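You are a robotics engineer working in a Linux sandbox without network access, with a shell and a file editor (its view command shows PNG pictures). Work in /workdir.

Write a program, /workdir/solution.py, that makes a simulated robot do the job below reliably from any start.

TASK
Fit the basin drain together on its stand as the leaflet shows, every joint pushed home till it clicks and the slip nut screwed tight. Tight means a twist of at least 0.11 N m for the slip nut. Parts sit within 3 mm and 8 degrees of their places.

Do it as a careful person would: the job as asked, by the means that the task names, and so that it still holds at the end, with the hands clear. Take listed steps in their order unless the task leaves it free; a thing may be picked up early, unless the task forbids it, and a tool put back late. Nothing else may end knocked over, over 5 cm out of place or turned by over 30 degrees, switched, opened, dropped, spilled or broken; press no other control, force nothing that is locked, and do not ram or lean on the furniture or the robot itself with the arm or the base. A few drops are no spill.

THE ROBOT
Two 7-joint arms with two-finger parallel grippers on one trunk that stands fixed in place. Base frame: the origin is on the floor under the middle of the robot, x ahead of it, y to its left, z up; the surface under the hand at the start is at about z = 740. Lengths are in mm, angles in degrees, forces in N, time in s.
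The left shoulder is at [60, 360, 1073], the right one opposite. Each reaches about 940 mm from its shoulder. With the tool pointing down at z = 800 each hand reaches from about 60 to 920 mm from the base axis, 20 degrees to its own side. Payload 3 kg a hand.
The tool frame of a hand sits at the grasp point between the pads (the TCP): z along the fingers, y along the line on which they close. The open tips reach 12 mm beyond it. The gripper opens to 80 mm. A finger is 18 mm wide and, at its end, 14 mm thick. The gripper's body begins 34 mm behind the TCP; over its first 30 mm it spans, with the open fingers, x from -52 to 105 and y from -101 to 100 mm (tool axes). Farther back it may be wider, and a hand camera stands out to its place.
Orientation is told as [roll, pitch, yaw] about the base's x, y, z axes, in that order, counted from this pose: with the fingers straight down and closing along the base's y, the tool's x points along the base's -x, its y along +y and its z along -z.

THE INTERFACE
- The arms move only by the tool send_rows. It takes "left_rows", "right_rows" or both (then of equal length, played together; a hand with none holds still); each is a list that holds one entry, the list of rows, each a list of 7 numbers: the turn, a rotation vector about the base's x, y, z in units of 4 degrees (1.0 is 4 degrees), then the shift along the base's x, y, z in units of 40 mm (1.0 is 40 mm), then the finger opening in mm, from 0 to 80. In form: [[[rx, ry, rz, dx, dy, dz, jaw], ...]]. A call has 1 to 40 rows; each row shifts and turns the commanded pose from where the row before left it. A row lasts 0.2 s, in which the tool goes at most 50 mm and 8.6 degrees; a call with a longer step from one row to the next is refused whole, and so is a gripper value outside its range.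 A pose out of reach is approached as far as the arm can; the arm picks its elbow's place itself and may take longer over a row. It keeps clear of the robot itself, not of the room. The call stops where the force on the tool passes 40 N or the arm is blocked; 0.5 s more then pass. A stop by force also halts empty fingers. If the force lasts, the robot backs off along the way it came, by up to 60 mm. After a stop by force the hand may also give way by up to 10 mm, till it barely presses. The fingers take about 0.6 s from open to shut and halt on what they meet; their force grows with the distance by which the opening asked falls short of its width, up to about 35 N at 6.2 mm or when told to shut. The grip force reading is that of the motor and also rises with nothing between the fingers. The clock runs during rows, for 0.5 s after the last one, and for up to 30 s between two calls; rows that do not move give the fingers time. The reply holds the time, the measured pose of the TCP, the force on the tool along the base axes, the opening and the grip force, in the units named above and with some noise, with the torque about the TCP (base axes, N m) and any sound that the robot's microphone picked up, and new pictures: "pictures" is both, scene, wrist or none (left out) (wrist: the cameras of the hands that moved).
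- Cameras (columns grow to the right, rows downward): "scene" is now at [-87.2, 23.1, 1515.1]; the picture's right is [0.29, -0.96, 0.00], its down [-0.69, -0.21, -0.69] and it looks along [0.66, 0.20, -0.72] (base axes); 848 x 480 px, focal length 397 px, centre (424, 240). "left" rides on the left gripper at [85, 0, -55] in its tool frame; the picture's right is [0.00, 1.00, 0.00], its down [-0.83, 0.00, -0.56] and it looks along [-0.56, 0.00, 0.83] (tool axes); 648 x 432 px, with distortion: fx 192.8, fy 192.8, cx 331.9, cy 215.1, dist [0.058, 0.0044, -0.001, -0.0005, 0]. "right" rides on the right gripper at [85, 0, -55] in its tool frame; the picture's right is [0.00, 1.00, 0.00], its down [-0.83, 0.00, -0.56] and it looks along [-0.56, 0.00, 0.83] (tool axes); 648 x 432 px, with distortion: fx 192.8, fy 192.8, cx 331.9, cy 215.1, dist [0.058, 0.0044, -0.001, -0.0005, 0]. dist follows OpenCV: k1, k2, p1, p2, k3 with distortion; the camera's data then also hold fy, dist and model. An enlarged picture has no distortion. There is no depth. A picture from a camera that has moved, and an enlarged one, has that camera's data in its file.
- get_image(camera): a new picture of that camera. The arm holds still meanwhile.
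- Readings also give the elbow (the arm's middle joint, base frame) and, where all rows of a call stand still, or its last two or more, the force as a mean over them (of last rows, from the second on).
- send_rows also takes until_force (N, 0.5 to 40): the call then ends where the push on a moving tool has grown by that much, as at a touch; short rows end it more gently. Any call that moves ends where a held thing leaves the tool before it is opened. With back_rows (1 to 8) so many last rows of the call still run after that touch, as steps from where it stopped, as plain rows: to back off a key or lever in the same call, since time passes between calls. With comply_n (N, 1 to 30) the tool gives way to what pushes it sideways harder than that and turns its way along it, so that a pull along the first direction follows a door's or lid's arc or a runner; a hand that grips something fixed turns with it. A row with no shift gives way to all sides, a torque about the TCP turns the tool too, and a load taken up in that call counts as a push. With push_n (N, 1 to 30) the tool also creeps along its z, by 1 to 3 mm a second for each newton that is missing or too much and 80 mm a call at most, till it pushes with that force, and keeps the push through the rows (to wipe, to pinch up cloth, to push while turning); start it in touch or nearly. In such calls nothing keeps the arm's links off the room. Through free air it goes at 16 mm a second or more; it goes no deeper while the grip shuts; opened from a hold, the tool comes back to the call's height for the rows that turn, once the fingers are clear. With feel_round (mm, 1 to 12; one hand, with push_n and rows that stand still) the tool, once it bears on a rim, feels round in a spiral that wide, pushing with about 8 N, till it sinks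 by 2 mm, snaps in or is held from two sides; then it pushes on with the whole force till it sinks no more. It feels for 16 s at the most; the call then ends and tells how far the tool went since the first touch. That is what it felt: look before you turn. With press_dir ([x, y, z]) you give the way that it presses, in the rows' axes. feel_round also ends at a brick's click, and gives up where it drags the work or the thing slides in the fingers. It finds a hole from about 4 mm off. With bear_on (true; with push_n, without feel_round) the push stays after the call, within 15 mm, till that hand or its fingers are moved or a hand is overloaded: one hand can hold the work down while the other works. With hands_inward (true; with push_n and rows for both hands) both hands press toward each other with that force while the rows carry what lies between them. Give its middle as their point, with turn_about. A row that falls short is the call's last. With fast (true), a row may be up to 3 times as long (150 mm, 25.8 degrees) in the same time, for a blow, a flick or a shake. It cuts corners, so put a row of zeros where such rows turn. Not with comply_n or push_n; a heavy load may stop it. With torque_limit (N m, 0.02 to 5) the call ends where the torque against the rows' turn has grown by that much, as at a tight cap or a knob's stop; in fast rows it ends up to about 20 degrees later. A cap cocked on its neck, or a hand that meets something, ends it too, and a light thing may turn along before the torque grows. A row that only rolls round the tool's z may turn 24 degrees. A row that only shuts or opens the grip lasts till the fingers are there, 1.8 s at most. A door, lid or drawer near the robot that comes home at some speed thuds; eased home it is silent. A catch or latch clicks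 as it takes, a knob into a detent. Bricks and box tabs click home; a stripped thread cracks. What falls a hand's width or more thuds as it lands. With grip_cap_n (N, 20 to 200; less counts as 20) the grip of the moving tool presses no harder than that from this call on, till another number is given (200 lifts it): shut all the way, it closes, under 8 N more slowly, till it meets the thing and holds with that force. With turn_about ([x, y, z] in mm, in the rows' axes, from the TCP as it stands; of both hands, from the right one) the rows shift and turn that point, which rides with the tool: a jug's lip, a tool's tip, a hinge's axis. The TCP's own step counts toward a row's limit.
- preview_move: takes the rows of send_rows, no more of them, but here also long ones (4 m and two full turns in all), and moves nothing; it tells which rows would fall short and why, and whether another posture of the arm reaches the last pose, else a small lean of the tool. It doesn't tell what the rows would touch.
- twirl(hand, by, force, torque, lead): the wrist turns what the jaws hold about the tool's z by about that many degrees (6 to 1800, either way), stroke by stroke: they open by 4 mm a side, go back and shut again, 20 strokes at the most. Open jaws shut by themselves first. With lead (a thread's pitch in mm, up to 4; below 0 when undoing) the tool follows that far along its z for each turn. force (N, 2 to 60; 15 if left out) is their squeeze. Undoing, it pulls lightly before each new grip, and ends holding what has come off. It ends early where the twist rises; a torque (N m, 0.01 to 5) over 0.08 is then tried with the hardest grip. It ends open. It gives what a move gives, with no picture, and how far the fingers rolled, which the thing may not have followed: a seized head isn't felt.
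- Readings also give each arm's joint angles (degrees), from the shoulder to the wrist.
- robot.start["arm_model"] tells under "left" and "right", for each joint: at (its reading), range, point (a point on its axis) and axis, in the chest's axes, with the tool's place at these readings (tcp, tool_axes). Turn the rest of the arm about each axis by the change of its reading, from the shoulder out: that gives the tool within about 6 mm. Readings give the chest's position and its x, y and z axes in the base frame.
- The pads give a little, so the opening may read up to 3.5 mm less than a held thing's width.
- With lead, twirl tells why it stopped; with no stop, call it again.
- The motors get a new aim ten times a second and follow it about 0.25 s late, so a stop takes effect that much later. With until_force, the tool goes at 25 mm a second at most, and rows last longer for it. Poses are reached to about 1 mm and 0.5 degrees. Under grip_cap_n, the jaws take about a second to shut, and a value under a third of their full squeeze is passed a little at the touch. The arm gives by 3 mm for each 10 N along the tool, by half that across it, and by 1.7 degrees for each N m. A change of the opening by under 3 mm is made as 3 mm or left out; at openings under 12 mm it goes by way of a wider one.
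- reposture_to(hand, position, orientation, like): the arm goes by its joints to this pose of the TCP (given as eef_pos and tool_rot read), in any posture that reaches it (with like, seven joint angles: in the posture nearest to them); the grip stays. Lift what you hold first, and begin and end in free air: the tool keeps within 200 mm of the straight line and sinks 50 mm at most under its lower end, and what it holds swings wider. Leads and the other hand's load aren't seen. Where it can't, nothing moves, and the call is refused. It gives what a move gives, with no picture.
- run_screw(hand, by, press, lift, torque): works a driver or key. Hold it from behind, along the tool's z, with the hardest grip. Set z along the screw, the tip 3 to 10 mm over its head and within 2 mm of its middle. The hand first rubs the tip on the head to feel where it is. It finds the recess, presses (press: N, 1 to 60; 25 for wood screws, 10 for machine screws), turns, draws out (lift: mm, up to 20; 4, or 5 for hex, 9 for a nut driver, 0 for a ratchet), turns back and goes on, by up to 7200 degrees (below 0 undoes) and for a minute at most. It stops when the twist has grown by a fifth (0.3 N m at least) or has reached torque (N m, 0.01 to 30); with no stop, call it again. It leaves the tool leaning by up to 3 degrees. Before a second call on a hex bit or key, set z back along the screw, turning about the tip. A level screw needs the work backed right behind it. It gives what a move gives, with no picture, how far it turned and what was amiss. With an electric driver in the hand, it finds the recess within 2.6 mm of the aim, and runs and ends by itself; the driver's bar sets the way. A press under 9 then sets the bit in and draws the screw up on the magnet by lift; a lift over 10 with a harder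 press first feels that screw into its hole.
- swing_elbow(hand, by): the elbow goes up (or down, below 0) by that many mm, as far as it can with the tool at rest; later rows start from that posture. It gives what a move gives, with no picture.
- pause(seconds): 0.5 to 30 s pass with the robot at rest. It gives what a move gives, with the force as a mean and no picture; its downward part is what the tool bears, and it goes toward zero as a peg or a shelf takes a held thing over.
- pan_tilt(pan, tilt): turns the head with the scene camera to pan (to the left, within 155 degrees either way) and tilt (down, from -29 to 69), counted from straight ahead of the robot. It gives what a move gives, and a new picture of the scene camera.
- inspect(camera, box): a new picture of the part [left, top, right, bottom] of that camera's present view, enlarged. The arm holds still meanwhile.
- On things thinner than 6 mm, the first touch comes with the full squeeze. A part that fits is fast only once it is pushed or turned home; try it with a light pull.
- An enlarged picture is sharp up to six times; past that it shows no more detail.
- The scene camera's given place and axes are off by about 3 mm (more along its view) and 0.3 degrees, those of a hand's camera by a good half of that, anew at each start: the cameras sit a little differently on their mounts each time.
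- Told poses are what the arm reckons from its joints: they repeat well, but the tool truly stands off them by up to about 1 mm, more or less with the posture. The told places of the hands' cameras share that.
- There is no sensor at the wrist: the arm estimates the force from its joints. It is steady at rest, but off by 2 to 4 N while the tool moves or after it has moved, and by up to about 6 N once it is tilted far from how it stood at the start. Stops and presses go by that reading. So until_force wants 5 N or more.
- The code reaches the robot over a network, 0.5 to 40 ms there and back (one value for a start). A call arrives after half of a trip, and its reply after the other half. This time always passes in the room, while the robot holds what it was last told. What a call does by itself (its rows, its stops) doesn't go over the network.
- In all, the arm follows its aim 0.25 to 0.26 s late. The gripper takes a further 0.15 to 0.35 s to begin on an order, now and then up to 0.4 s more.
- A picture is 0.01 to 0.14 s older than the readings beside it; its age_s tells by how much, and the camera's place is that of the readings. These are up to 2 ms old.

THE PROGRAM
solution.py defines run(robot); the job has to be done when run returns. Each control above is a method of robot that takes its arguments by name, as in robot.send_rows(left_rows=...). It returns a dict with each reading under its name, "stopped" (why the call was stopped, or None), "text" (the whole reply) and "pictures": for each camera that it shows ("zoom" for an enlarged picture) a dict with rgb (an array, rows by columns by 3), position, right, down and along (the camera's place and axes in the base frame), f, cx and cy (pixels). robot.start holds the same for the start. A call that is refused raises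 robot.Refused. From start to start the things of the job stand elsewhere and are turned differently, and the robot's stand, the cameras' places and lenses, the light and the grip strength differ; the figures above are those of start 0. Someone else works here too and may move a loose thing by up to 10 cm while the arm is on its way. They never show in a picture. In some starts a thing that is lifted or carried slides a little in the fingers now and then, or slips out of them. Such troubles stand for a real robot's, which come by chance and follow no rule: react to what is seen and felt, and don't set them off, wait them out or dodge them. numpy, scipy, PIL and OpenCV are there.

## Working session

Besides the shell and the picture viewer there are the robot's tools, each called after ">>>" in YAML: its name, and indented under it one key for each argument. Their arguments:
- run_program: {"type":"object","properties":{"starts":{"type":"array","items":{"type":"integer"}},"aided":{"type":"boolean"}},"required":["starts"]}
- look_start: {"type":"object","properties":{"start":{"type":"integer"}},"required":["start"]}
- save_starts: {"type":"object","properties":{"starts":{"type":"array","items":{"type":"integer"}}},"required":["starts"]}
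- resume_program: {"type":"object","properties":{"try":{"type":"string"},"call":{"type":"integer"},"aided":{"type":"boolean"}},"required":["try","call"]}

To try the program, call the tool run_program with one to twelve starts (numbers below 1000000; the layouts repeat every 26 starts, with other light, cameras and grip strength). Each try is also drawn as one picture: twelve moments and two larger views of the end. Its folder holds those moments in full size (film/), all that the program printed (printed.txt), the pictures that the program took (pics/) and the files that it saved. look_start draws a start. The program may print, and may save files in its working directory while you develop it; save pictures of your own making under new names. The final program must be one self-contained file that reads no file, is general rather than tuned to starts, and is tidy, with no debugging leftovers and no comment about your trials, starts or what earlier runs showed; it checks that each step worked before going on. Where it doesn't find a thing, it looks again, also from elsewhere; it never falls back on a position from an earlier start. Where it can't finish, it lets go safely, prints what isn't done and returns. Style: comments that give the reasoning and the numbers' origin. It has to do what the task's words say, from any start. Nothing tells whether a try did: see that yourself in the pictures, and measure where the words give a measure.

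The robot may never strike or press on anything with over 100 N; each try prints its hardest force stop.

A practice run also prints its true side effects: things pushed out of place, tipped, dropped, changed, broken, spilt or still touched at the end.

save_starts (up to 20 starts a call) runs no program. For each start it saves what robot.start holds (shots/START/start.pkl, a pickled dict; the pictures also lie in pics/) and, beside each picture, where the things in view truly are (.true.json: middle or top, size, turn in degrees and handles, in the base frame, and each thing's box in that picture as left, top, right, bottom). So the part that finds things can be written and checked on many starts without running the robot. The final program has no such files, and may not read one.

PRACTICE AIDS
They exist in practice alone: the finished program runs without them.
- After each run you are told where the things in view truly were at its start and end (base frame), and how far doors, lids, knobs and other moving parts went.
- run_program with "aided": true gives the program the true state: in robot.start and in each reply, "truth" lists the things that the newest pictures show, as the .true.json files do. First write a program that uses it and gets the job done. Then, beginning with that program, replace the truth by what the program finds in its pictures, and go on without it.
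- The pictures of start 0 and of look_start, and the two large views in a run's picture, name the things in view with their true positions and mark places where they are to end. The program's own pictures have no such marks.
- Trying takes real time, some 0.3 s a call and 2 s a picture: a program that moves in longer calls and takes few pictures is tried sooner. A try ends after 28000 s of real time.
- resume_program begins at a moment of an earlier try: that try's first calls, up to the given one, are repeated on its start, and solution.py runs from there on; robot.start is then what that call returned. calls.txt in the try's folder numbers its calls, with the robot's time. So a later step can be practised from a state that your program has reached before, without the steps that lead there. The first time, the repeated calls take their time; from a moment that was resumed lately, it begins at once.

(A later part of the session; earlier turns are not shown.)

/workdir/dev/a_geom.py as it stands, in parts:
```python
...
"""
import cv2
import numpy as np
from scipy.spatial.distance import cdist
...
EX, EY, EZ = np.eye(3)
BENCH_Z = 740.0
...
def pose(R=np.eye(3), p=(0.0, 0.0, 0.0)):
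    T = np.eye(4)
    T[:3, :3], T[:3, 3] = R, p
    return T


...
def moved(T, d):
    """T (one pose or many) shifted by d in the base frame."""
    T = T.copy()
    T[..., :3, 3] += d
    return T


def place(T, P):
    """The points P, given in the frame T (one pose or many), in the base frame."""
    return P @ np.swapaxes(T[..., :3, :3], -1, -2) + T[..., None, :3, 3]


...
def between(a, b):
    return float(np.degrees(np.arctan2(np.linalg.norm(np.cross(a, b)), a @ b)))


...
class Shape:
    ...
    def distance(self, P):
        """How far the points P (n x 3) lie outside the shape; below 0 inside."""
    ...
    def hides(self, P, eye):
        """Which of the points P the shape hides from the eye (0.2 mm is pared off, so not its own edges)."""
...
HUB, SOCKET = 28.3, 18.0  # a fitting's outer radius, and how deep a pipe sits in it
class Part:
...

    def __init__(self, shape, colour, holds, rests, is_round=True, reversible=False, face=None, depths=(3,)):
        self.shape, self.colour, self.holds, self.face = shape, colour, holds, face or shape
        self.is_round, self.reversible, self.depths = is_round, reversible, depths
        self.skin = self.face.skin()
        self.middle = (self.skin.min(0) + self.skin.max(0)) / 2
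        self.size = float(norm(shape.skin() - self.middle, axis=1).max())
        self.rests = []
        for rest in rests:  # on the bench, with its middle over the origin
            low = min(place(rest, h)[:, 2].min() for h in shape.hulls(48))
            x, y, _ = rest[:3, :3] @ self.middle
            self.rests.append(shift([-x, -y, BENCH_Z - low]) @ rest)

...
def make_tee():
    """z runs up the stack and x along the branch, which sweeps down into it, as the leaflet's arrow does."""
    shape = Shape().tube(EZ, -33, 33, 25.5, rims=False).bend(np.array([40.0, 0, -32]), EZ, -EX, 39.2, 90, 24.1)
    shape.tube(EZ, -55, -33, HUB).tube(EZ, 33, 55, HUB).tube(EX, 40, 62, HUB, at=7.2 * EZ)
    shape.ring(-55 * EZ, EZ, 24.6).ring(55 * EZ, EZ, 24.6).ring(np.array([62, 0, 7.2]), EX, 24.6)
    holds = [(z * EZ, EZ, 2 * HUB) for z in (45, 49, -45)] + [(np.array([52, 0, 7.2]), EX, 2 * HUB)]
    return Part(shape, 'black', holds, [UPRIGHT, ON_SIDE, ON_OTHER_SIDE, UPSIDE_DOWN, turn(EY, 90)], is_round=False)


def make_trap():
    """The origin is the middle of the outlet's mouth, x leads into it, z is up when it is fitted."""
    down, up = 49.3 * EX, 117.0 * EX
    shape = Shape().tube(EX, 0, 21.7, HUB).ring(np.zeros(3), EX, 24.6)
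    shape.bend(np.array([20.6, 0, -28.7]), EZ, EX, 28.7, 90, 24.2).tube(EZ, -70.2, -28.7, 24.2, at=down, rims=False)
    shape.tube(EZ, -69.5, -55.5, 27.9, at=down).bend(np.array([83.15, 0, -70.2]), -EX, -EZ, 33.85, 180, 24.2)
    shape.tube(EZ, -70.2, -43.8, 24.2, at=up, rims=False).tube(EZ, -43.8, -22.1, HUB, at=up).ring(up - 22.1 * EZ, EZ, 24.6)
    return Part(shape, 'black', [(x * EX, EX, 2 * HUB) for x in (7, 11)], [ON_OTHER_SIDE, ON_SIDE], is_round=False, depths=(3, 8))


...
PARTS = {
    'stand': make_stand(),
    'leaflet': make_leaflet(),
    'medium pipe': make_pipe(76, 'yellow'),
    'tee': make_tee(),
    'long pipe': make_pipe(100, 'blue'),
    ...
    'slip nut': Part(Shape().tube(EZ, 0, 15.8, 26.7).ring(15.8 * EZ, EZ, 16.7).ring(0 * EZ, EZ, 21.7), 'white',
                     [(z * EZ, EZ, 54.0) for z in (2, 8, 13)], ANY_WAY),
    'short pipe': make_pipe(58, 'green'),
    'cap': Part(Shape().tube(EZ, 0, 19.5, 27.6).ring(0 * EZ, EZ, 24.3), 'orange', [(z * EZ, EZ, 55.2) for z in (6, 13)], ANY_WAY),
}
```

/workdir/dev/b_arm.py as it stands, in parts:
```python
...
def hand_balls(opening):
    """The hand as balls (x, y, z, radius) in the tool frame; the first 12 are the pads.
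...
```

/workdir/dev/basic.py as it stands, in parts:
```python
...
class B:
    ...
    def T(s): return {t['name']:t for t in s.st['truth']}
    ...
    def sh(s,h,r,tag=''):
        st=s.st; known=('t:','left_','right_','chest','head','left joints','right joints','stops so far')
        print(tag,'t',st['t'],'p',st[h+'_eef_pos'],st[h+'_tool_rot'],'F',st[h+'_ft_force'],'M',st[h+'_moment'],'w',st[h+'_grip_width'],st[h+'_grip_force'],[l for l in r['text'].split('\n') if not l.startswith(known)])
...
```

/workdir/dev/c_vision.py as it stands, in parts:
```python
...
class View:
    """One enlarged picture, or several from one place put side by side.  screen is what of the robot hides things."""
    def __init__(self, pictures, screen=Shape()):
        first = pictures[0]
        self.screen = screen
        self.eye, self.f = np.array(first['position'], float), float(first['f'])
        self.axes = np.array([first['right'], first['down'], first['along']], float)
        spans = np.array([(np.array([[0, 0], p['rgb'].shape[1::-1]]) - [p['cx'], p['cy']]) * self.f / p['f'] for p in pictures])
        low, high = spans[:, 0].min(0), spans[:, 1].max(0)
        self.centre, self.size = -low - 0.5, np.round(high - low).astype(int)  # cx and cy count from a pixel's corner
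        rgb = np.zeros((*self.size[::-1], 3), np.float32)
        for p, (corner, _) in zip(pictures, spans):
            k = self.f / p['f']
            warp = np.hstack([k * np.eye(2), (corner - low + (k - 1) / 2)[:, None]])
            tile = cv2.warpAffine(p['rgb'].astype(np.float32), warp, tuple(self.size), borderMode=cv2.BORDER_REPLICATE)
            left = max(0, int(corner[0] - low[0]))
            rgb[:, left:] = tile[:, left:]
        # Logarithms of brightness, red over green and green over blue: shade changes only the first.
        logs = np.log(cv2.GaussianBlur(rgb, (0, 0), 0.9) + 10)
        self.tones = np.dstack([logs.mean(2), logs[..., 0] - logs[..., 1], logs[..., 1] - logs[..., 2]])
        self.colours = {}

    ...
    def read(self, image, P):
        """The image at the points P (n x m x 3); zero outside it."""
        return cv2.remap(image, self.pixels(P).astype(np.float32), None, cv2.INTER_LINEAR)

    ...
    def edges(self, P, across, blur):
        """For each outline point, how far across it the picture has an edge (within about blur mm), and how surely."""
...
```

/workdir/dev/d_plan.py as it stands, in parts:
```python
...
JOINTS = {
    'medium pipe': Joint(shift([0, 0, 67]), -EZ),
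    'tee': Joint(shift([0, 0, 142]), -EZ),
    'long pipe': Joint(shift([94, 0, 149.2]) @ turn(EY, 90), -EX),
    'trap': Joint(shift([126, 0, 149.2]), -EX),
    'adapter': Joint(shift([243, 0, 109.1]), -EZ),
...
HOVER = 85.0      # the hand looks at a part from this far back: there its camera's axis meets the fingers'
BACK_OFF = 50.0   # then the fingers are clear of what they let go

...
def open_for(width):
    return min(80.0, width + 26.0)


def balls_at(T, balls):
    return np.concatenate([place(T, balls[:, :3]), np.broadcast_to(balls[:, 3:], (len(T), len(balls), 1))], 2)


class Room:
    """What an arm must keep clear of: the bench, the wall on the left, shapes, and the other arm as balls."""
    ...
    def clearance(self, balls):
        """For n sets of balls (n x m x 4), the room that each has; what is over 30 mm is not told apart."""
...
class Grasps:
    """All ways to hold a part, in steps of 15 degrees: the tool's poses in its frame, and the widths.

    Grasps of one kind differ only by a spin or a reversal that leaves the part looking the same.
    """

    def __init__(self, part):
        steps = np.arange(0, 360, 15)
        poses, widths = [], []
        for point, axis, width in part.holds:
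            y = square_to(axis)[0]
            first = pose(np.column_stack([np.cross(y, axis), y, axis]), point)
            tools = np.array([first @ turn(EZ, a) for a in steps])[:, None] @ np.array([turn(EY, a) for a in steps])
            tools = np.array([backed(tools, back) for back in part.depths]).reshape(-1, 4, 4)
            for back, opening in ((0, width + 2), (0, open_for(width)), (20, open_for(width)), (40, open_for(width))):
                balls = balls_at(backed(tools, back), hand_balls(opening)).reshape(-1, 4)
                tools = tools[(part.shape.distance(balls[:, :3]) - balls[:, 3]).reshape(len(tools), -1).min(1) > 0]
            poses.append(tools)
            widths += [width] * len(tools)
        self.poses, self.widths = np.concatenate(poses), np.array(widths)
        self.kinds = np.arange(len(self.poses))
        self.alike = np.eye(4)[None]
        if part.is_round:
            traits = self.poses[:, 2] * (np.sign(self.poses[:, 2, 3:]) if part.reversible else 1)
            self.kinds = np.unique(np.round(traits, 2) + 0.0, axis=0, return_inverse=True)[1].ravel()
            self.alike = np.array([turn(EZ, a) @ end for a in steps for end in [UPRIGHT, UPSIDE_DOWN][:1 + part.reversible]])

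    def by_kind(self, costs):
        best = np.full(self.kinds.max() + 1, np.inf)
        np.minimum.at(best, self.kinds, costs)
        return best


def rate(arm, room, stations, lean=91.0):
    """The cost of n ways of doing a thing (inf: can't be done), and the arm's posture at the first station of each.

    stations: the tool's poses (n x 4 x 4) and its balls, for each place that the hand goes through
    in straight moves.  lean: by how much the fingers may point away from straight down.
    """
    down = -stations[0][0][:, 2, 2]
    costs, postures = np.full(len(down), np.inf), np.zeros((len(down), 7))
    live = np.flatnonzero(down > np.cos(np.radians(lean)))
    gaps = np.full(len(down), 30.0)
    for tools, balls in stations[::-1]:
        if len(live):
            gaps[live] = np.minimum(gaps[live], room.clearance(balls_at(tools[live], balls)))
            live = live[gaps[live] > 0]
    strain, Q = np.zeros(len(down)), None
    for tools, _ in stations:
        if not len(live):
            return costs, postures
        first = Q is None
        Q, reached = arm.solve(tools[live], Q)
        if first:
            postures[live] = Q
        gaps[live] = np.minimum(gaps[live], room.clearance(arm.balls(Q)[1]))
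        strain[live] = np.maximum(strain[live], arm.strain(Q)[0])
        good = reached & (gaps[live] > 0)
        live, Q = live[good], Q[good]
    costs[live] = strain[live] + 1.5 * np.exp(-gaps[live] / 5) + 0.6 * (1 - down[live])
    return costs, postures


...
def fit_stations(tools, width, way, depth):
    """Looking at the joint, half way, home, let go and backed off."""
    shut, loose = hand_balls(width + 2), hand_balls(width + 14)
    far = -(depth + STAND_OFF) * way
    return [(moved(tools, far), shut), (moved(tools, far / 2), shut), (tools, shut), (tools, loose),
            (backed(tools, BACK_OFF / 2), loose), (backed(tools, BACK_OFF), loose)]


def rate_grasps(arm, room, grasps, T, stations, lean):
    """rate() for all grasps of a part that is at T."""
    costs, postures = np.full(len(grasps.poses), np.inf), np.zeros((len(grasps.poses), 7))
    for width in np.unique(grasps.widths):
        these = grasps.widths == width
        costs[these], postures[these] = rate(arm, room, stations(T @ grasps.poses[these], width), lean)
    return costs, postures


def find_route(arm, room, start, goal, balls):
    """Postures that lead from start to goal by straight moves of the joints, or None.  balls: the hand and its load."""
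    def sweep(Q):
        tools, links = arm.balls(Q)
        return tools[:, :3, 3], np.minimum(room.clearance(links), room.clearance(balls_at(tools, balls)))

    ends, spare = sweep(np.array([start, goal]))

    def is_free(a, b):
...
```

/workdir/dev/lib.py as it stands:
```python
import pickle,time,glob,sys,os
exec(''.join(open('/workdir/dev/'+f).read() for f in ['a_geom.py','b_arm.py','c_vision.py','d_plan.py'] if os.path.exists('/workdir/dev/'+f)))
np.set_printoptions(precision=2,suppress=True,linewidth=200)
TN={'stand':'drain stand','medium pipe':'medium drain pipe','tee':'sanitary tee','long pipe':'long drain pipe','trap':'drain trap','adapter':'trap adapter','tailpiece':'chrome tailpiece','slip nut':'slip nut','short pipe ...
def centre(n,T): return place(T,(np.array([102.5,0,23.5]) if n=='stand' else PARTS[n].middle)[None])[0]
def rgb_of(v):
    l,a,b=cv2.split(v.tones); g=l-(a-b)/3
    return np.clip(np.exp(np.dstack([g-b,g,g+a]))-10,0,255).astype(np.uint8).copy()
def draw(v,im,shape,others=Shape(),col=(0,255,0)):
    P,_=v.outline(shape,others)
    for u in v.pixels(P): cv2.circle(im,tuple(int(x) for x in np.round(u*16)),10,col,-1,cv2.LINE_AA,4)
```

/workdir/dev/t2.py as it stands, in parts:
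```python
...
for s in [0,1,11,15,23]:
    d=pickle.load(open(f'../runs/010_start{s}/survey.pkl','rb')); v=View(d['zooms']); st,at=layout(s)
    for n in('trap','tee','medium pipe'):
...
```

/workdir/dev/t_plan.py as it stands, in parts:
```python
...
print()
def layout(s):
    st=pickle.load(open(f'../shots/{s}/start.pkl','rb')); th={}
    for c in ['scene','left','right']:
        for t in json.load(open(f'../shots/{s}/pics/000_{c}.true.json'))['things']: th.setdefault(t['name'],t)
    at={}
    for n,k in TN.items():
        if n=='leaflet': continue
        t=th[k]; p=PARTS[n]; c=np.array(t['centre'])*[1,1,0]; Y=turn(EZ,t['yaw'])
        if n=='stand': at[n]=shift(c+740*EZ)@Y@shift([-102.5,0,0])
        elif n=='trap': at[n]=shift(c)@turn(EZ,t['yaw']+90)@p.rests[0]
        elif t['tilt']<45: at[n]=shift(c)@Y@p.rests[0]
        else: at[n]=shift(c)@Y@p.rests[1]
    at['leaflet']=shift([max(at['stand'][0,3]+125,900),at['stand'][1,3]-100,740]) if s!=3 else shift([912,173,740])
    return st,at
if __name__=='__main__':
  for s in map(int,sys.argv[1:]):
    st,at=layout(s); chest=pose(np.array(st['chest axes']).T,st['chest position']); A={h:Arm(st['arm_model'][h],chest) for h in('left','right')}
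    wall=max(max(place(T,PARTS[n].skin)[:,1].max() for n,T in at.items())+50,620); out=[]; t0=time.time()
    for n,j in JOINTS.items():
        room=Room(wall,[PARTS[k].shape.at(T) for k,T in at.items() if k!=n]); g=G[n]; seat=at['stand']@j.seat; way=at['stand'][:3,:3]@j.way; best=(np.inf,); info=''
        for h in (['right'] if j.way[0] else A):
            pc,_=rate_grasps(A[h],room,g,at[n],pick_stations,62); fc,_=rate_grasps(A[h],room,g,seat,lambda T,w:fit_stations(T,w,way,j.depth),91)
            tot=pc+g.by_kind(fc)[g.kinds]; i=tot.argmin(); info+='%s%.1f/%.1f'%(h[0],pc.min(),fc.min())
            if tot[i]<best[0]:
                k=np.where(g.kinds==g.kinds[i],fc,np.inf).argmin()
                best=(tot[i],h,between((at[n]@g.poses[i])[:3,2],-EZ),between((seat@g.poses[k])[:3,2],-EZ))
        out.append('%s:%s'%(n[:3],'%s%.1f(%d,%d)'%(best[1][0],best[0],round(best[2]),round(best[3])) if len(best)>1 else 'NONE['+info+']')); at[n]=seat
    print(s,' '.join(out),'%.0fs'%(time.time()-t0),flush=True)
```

```bash
cd /workdir/dev; python3 - <<'E'
s=open('a_geom.py').read()
s=s.replace("face=None, depths=(3,)):","face=None):")
s=s.replace("self.is_round, self.reversible, self.depths = is_round, reversible, depths","self.is_round, self.reversible = is_round, reversible")
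s=s.replace(", is_round=False, depths=(3, 8))",", is_round=False)")
s=s.replace("[(x * EX, EX, 2 * HUB) for x in (7, 11)]","[(9 * EX, EX, 2 * HUB)]")
open('a_geom.py','w').write(s)
s=open('d_plan.py').read()
s=s.replace('''        steps = np.arange(0, 360, 15)
''','''        # The pads' middle is 4 mm beyond the TCP.  The trap has only one hold, and lies far out: it needs more choice.
        step, backs = (7.5, (4, 9)) if part is PARTS['trap'] else (15, (3,))
        steps = np.arange(0, 360, step)
''').replace("for back in part.depths","for back in backs").replace("width + 26.0","width + 20.0").replace("in steps of 15 degrees: the","as the")
s=s.replace('''def find_route(''','''def spare_spots(room, size, front):
    """The clearest spot on the bench, not too far out, in each of some strips from right to left."""
    spots = []
    for y in np.arange(-220, room.wall - 200, 150):
        grid = np.mgrid[front + size:800:15, y:y + 150:15, 0:1].reshape(3, -1).T
        free = np.min([shape.distance(grid + (BENCH_Z + 20) * EZ) for shape, _, _ in room.shapes], axis=0)
        score = np.minimum(free, size + 50) - 0.2 * grid[:, 0]
        spots.append(grid[score.argmax()])
    return spots


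def plan_pick(arms, rooms, name, T, fit_costs, front):
    """Chooses how to take the part that lies at T: (hand, grasp, posture at the hover, poses to put it down in).

    fit_costs tells for each hand what it costs to fit the part in each kind of grasp.  Where no
    grasp serves both for taking and for fitting, the part is put down another way in between.
    """
    part, grasps = PARTS[name], grasps_of(name)
    picks = {hand: rate_grasps(arm, rooms[hand], grasps, T[None], pick_stations, PICK_LEAN) for hand, arm in arms.items()}
    takes = {hand: picks[hand][0][0] for hand in arms}
    plans = [(costs.min(), hand, costs.argmin(), None) for hand in arms for costs in [takes[hand] + fit_costs[hand][grasps.kinds]]]
    if min(plan[0] for plan in plans) > SECOND_GRASP:
        room = rooms['left']
        for lies in part.lies(30):
            places = np.array([moved(lie, spot) for spot in spare_spots(room, part.size, front) for lie in lies])
            places = places[room.clearance(balls_at(places, load_balls(part)) + [0, 0, 8, 0]) > 15]
            flat = Room(np.inf, []).clearance(balls_at(lies[0] @ grasps.poses, hand_balls(80 * 0 + open_for(grasps.widths.min())))) > 0
            flat &= -(lies[0] @ grasps.poses)[:, 2, 2] > np.cos(np.radians(PICK_LEAN))

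            def at_places(hand, kind_costs):
                """What each grasp costs at each place, for some of the cheaper kinds, plus their cost elsewhere."""
                kinds = np.unique(grasps.kinds[flat & np.isfinite(kind_costs[grasps.kinds])])
                kinds = kinds[np.argsort(kind_costs[kinds])][:60]
                kinds = kinds[::1 + len(kinds) // 30]
                tried = flat & np.isin(grasps.kinds, kinds)
                return rate_grasps(arms[hand], rooms[hand], grasps, places, pick_stations, PICK_LEAN, tried)[0] + kind_costs[grasps.kinds]

            if not len(places):
                continue
            onward = np.min([at_places(hand, fit_costs[hand]).min(1) for hand in arms], axis=0)
            rolls = part.is_round and abs(lies[0][2, 2]) < 0.9
            places, onward = places[np.isfinite(onward)], onward[np.isfinite(onward)] + SECOND_GRASP + rolls
            for hand in arms if len(places) else ():
                costs = at_places(hand, grasps.by_kind(takes[hand])) + onward[:, None]
                kind = grasps.kinds[costs.min(0).argmin()]
                order = np.argsort(costs[:, grasps.kinds == kind].min(1))[:6]
                plans.append((costs.min(), hand, np.where(grasps.kinds == kind, takes[hand], np.inf).argmin(), places[order]))
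    cost, hand, index, places = min(plans, key=lambda plan: plan[0])
    return None if np.isinf(cost) else (hand, index, picks[hand][1][0, index], places, cost)


def find_route(''')
old=s[s.index('def rate_grasps'):s.index('def spare_spots')]
s=s.replace(old,'''def rate_grasps(arm, room, grasps, places, stations, lean, tried=True):
    """rate() for the grasps of a part (columns) at each of some places (rows)."""
    costs, postures = np.full((len(places), len(grasps.poses)), np.inf), np.zeros((len(places), len(grasps.poses), 7))
    for width in np.unique(grasps.widths):
        these = (grasps.widths == width) & tried
        found = rate(arm, room, stations((places[:, None] @ grasps.poses[these]).reshape(-1, 4, 4), width), lean)
        costs[:, these], postures[:, these] = found[0].reshape(len(places), -1), found[1].reshape(len(places), -1, 7)
    return costs, postures


''')
s=s.replace("80 * 0 + ","")
s=s.replace('''def rate(arm''','''@functools.cache
def grasps_of(name):
    return Grasps(PARTS[name])


def load_balls(part):
    return np.hstack([part.skin, np.zeros((len(part.skin), 1))])


def rate(arm''')
s=s.replace('''BACK_OFF = 50.0 ''','''PICK_LEAN = 62.0  # with a flatter hand, the wrist would be down among the other parts
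SECOND_GRASP = 2.5  # what putting a part down in between costs; 1 is about a joint at the end of its range
BACK_OFF = 50.0 ''')
open('d_plan.py','w').write(s)
s=open('a_geom.py').read().replace('import cv2\n','import functools\n\nimport cv2\n'); open('a_geom.py','w').write(s)
s=open('t_plan.py').read()
s=s[:s.index("G={}")]+s[s.index("def layout"):s.index("if __name__")]+'''
if __name__=='__main__':
  for s in map(int,sys.argv[1:]):
    st,at=layout(s); chest=pose(np.array(st['chest axes']).T,st['chest position']); A={h:Arm(st['arm_model'][h],chest) for h in('left','right')}
    wall=max(max(place(T,PARTS[n].skin)[:,1].max() for n,T in at.items())+50,620); out=[]; t0=time.time(); front=min(place(T,PARTS[n].skin)[:,0].min() for n,T in at.items())
    for n,j in JOINTS.items():
        room=Room(wall,[PARTS[k].shape.at(T) for k,T in at.items() if k!=n]); g=grasps_of(n); seat=at['stand']@j.seat; way=at['stand'][:3,:3]@j.way
        fc={h:g.by_kind(rate_grasps(A[h],room,g,seat[None],lambda T,w:fit_stations(T,w,way,j.depth),100)[0][0]) for h in A}
        if j.way[0]: fc['left']=fc['left']+10
        p=plan_pick(A,{h:room for h in A},n,at[n],fc,front)
        out.append('%s:%s'%(n[:3],'%s%.1f(%d)%s'%(p[0][0],p[4],round(between((at[n]@g.poses[p[1]])[:3,2],-EZ)),'' if p[3] is None else '>%d,%d'%tuple(p[3][0][:2,3])) if p else 'NONE')); at[n]=seat
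    print(s,' '.join(out),'%.0fs'%(time.time()-t0),flush=True)
'''
open('t_plan.py','w').write(s)
E
cat > both.sh <<'E'
#!/bin/bash
export OMP_NUM_THREADS=1; python3 $1 $(seq 0 12) > /tmp/a.txt 2>&1 &  python3 $1 $(seq 13 25) > /tmp/b.txt 2>&1; wait; cat /tmp/a.txt /tmp/b.txt
E
chmod +x both.sh; ./both.sh t_plan.py
```

```text
0 med:l0.6(15) tee:NONE lon:r0.3(15) tra:r1.7(11) ada:l0.4(0) tai:l0.5(45) sli:l0.4(0) sho:l0.7(15) cap:l0.8(0) 11s
1 med:l2.0(21) tee:l3.1(30)>601,283 lon:l10.1(15) tra:l5.7(17)>686,-148 ada:l0.4(0) tai:l0.0(0) sli:l0.4(0) sho:l0.7(15) cap:NONE 21s
2 med:l0.6(30) tee:NONE lon:r0.2(0) tra:r1.7(11) ada:l0.4(0) tai:l0.0(0) sli:l0.4(0) sho:l0.6(15) cap:NONE 12s
3 med:l1.1(21) tee:NONE lon:r0.1(15) tra:r1.5(7) ada:l0.4(0) tai:l0.1(15) sli:NONE sho:l0.1(0) cap:NONE 17s
4 med:l0.9(15) tee:NONE lon:r0.1(15) tra:r1.6(8) ada:l0.4(0) tai:l0.0(0) sli:l0.4(0) sho:l0.7(15) cap:l1.0(0) 9s
5 med:l1.5(21) tee:NONE lon:r0.1(0) tra:r1.7(0) ada:l0.4(0) tai:l0.0(0) sli:l0.4(0) sho:l0.7(15) cap:NONE 12s
6 med:l0.6(30) tee:NONE lon:r0.2(0) tra:r2.4(8) ada:l0.4(0) tai:l0.1(15) sli:l0.4(0) sho:l0.8(15) cap:l0.8(0) 10s
7 med:l0.6(15) tee:NONE lon:r0.1(15) tra:r2.6(11) ada:l0.4(0) tai:l0.5(45) sli:l0.4(0) sho:l0.7(15) cap:l0.8(0) 13s
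8 med:l0.7(15) tee:NONE lon:r0.2(15) tra:r1.6(8) ada:l0.4(0) tai:l0.0(0) sli:l0.7(0) sho:l0.7(15) cap:l2.5(0) 10s
9 med:l0.1(15) tee:NONE lon:r0.1(0) tra:r1.6(7) ada:l0.4(0) tai:l0.0(0) sli:l0.4(0) sho:l0.7(15) cap:NONE 11s
10 med:l0.7(15) tee:l3.1(47)>566,425 lon:r0.6(15) tra:NONE ada:l0.4(0) tai:l0.0(0) sli:NONE sho:l0.6(45) cap:NONE 16s
11 med:l0.0(15) tee:NONE lon:r1.1(30) tra:r4.4(11)>624,-170 ada:l0.4(0) tai:l0.0(15) sli:NONE sho:l0.7(15) cap:NONE 17s
12 med:l0.6(15) tee:NONE lon:r0.3(15) tra:r4.4(24)>661,-291 ada:l0.5(15) tai:l0.2(30) sli:l1.4(0) sho:l0.8(15) cap:NONE 12s
13 med:l0.7(15) tee:l0.0(0) lon:r0.3(15) tra:r1.9(11) ada:l0.4(0) tai:l0.0(0) sli:NONE sho:l0.5(45) cap:l0.8(0) 15s
14 med:l0.7(15) tee:NONE lon:r1.3(45) tra:r4.8(24)>664,-132 ada:l0.4(0) tai:l0.0(0) sli:l0.4(0) sho:l0.8(45) cap:NONE 12s
15 med:l0.7(15) tee:NONE lon:r0.6(60) tra:r5.5(40)>678,-132 ada:l0.4(0) tai:l0.0(0) sli:l0.4(0) sho:l0.6(45) cap:l0.8(0) 11s
16 med:l0.7(30) tee:l3.0(30)>640,343 lon:r1.7(30) tra:r4.7(11)>667,-132 ada:l0.7(15) tai:l0.3(30) sli:NONE sho:l0.7(15) cap:l0.8(0) 14s
17 med:l0.0(0) tee:l3.1(33)>582,358 lon:r0.2(15) tra:r4.2(15)>639,-132 ada:l0.5(15) tai:l0.1(15) sli:NONE sho:l0.6(30) cap:NONE 16s
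18 med:l1.1(15) tee:l0.0(0) lon:r1.9(21) tra:r1.5(7) ada:l0.4(0) tai:l0.0(0) sli:l0.4(0) sho:l0.6(45) cap:NONE 12s
19 med:l0.6(30) tee:l3.9(0)>581,-204 lon:r0.2(15) tra:r3.9(15)>632,-132 ada:l0.4(0) tai:l0.0(0) sli:l0.4(0) sho:l0.7(30) cap:l0.8(0) 11s
20 med:l1.0(15) tee:l0.0(0) lon:r0.3(30) tra:r3.8(7)>626,-140 ada:l0.4(0) tai:l0.1(15) sli:l0.4(0) sho:l0.7(45) cap:NONE 12s
21 med:l1.9(30) tee:l3.1(33)>645,20 lon:r0.5(30) tra:r2.0(11) ada:l0.4(0) tai:l0.0(0) sli:NONE sho:l0.6(30) cap:l1.1(0) 14s
22 med:l0.7(15) tee:l3.9(30)>589,-211 lon:r0.2(15) tra:r5.9(31)>646,-132 ada:l0.4(0) tai:l0.2(30) sli:NONE sho:l0.1(0) cap:l0.8(0) 16s
23 med:NONE tee:l0.0(0) lon:r0.2(15) tra:r3.8(11)>658,-132 ada:l0.5(15) tai:l0.0(15) sli:l1.5(0) sho:l0.7(15) cap:l0.8(0) 13s
24 med:l0.8(15) tee:NONE lon:r0.3(0) tra:r3.8(11)>677,-148 ada:l0.4(0) tai:l0.0(15) sli:l0.6(0) sho:l0.6(45) cap:NONE 15s
25 med:l0.7(30) tee:l3.9(30)>634,281 lon:r0.4(0) tra:r3.8(8)>647,-140 ada:l0.6(0) tai:l0.7(45) sli:l0.6(0) sho:l0.1(0) cap:l1.0(0) 11s
```

```bash
cd /workdir/dev
sed -i 's/for z in (45, 49, -45)\]/for z in (46, 53, -46)]/; s/for z in (2, 8, 13)\]/for z in (3, 15)]/; s/for z in (6, 13)\]/for z in (5, 15)]/' a_geom.py
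cat > t4.py <<'E'
from t_plan import *
s=int(sys.argv[1]); st,at=layout(s); chest=pose(np.array(st['chest axes']).T,st['chest position']); A={h:Arm(st['arm_model'][h],chest) for h in('left','right')}
at['medium pipe']=at['stand']@JOINTS['medium pipe'].seat; n='tee'; g=grasps_of(n); part=PARTS[n]
room=Room(730,[PARTS[k].shape.at(T) for k,T in at.items() if k!=n])
pc=rate_grasps(A['left'],room,g,at[n][None],pick_stations,62)[0][0]
for i in np.argsort(pc):
    if np.isfinite(pc[i]) and g.poses[i][2,2]<-.3: print(g.poses[i][:3,3].round(),g.poses[i][:3,2],g.poses[i][:3,0],pc[i].round(2))
front=min(place(T,PARTS[n].skin)[:,0].min() for n,T in at.items()); sp=spare_spots(room,part.size,front); print(front,part.size,sp)
print([np.min([sh.distance(p[None]+760*EZ) for sh,_,_ in room.shapes]).round() for p in sp])
E
python3 t4.py 0 | tail -14
```

```text
[-1.  2. 55.] [ 0.18 -0.68 -0.71] [-0.18  0.68 -0.71] 1.5
[-1.  3. 54.] [ 0.22 -0.84 -0.5 ] [-0.13  0.48 -0.87] 1.59
[ 0.  2. 55.] [-0.   -0.71 -0.71] [ 0.    0.71 -0.71] 1.71
543.0535599258266 71.25968722924647 [array([ 614.31, -220.  ,    0.  ]), array([644.31, -25.  ,   0.  ]), array([614.31, 140.  ,   0.  ]), array([614.31, 230.  ,   0.  ]), array([734.31, 485.  ,   0.  ])]
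[np.float64(82.0), np.float64(41.0), np.float64(44.0), np.float64(32.0), np.float64(121.0)]
```

```bash
cd /workdir/dev; cat >> c_vision.py <<'E'


def bench_edge(view, lines, outward, others):
    """Of the lines on the bench's plane (k x n x 3), the one that has the longest edge; outward is square to them."""
    def support(P):
        P = P[~others.hides(P, view.eye)]
        return view.edges(P, np.tile(outward, (len(P), 1)), 2.0)[1].sum() if len(P) else 0.0

    return max(lines, key=support)[0] @ outward
E
cat > t5.py <<'E'
from lib import *
for s in [0,1,3,11,13,15,16,18,21,23,24,25]:
    d=pickle.load(open(f'../runs/010_start{s}/survey.pkl','rb')); v=View(d['zooms']); th={t['name']:t for t in d['start']['truth']}
    ys=np.arange(560,900,2.); sc=[]
    for y in ys:
        P=np.stack([np.arange(600,1050,5.),np.full(90,y),np.full(90,740.)],1); sc.append(v.edges(P,np.tile(EY,(90,1)),2.5)[1].mean())
    sc=np.array(sc); i=sc.argmax(); o=sc[abs(ys-ys[i])>15]
    xs=np.arange(450,640,2.); s2=[]
    for x in xs:
        P=np.stack([np.full(160,x),np.arange(-200,600,5.),np.full(160,740.)],1); s2.append(v.edges(P,np.tile(EX,(160,1)),2.5)[1].mean())
    s2=np.array(s2); j=s2.argmax()
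    print(s,ys[i],sc[i].round(2),o.max().round(2),'front',xs[j],s2[j].round(2),[(xs[k],round(s2[k],2)) for k in range(1,len(xs)-1) if s2[k]>max(s2[k-1],s2[k+1],.12)],min(t['centre'][0] for n,t in th.items() if n in TN.values()))
E
python3 t5.py | sed 's/np.float64//g; s/np.float32//g'
```

```text
0 720.0 0.88 0.18 front 506.0 0.94 [((506.0), (0.94)), ((514.0), (0.86)), ((530.0), (0.64)), ((548.0), (0.16)), ((560.0), (0.22)), ((572.0), (0.26)), ((596.0), (0.14)), ((602.0), (0.13)), ((610.0), (0.14)), ((620.0), (0.16)), ((628.0), (0.18))] 575.0
1 812.0 0.7 0.29 front 508.0 0.98 [((508.0), (0.98)), ((524.0), (0.89)), ((540.0), (0.45)), ((550.0), (0.14)), ((560.0), (0.2)), ((582.0), (0.15)), ((592.0), (0.18)), ((600.0), (0.13)), ((618.0), (0.13))] 571.0
3 712.0 0.89 0.16 front 508.0 0.95 [((508.0), (0.95)), ((514.0), (0.86)), ((528.0), (0.61)), ((558.0), (0.24)), ((576.0), (0.19)), ((580.0), (0.19)), ((600.0), (0.23)), ((616.0), (0.2))] 597.0
11 708.0 0.8 0.11 front 506.0 0.98 [((506.0), (0.98)), ((568.0), (0.92)), ((586.0), (0.42)), ((616.0), (0.22))] 627.0
13 712.0 0.79 0.12 front 510.0 0.99 [((510.0), (0.99)), ((518.0), (0.85)), ((534.0), (0.4)), ((556.0), (0.19)), ((564.0), (0.17)), ((572.0), (0.17)), ((586.0), (0.22)), ((616.0), (0.2)), ((632.0), (0.14))] 541.0
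15 718.0 0.9 0.23 front 508.0 0.99 [((508.0), (0.99)), ((518.0), (0.91)), ((532.0), (0.69)), ((556.0), (0.18)), ((564.0), (0.2)), ((568.0), (0.2)), ((578.0), (0.15)), ((584.0), (0.18)), ((596.0), (0.13)), ((606.0), (0.2)), ((622.0), (0.16))] 588.0
16 706.0 0.72 0.25 front 506.0 0.94 [((506.0), (0.94)), ((534.0), (0.12)), ((548.0), (0.13)), ((570.0), (0.84)), ((586.0), (0.65)), ((596.0), (0.15)), ((602.0), (0.16)), ((616.0), (0.2)), ((626.0), (0.16))] 608.0
18 712.0 0.89 0.16 front 508.0 0.99 [((508.0), (0.99)), ((522.0), (0.75)), ((538.0), (0.49)), ((558.0), (0.2)), ((572.0), (0.2)), ((578.0), (0.2)), ((588.0), (0.22)), ((604.0), (0.15)), ((610.0), (0.16)), ((624.0), (0.16)), ((632.0), (0.16))] 568.0
21 758.0 0.79 0.2 front 506.0 0.99 [((506.0), (0.99)), ((516.0), (0.87)), ((532.0), (0.42)), ((548.0), (0.16)), ((554.0), (0.19)), ((560.0), (0.21)), ((580.0), (0.22)), ((606.0), (0.17)), ((624.0), (0.15))] 570.0
23 718.0 0.79 0.14 front 506.0 0.92 [((506.0), (0.92)), ((516.0), (0.88)), ((532.0), (0.62)), ((540.0), (0.14)), ((554.0), (0.17)), ((560.0), (0.17)), ((568.0), (0.14)), ((572.0), (0.14)), ((578.0), (0.15))] 589.0
24 722.0 0.73 0.15 front 508.0 0.98 [((508.0), (0.98)), ((520.0), (0.85)), ((536.0), (0.5)), ((546.0), (0.16)), ((552.0), (0.15)), ((564.0), (0.19)), ((572.0), (0.19)), ((590.0), (0.13)), ((616.0), (0.14)), ((620.0), (0.14)), ((634.0), (0.17))] 573.0
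25 706.0 0.81 0.12 front 508.0 1.0 [((508.0), (1.0)), ((562.0), (0.86)), ((580.0), (0.38)), ((596.0), (0.14)), ((602.0), (0.16)), ((610.0), (0.16)), ((618.0), (0.13)), ((630.0), (0.18))] 630.0
```

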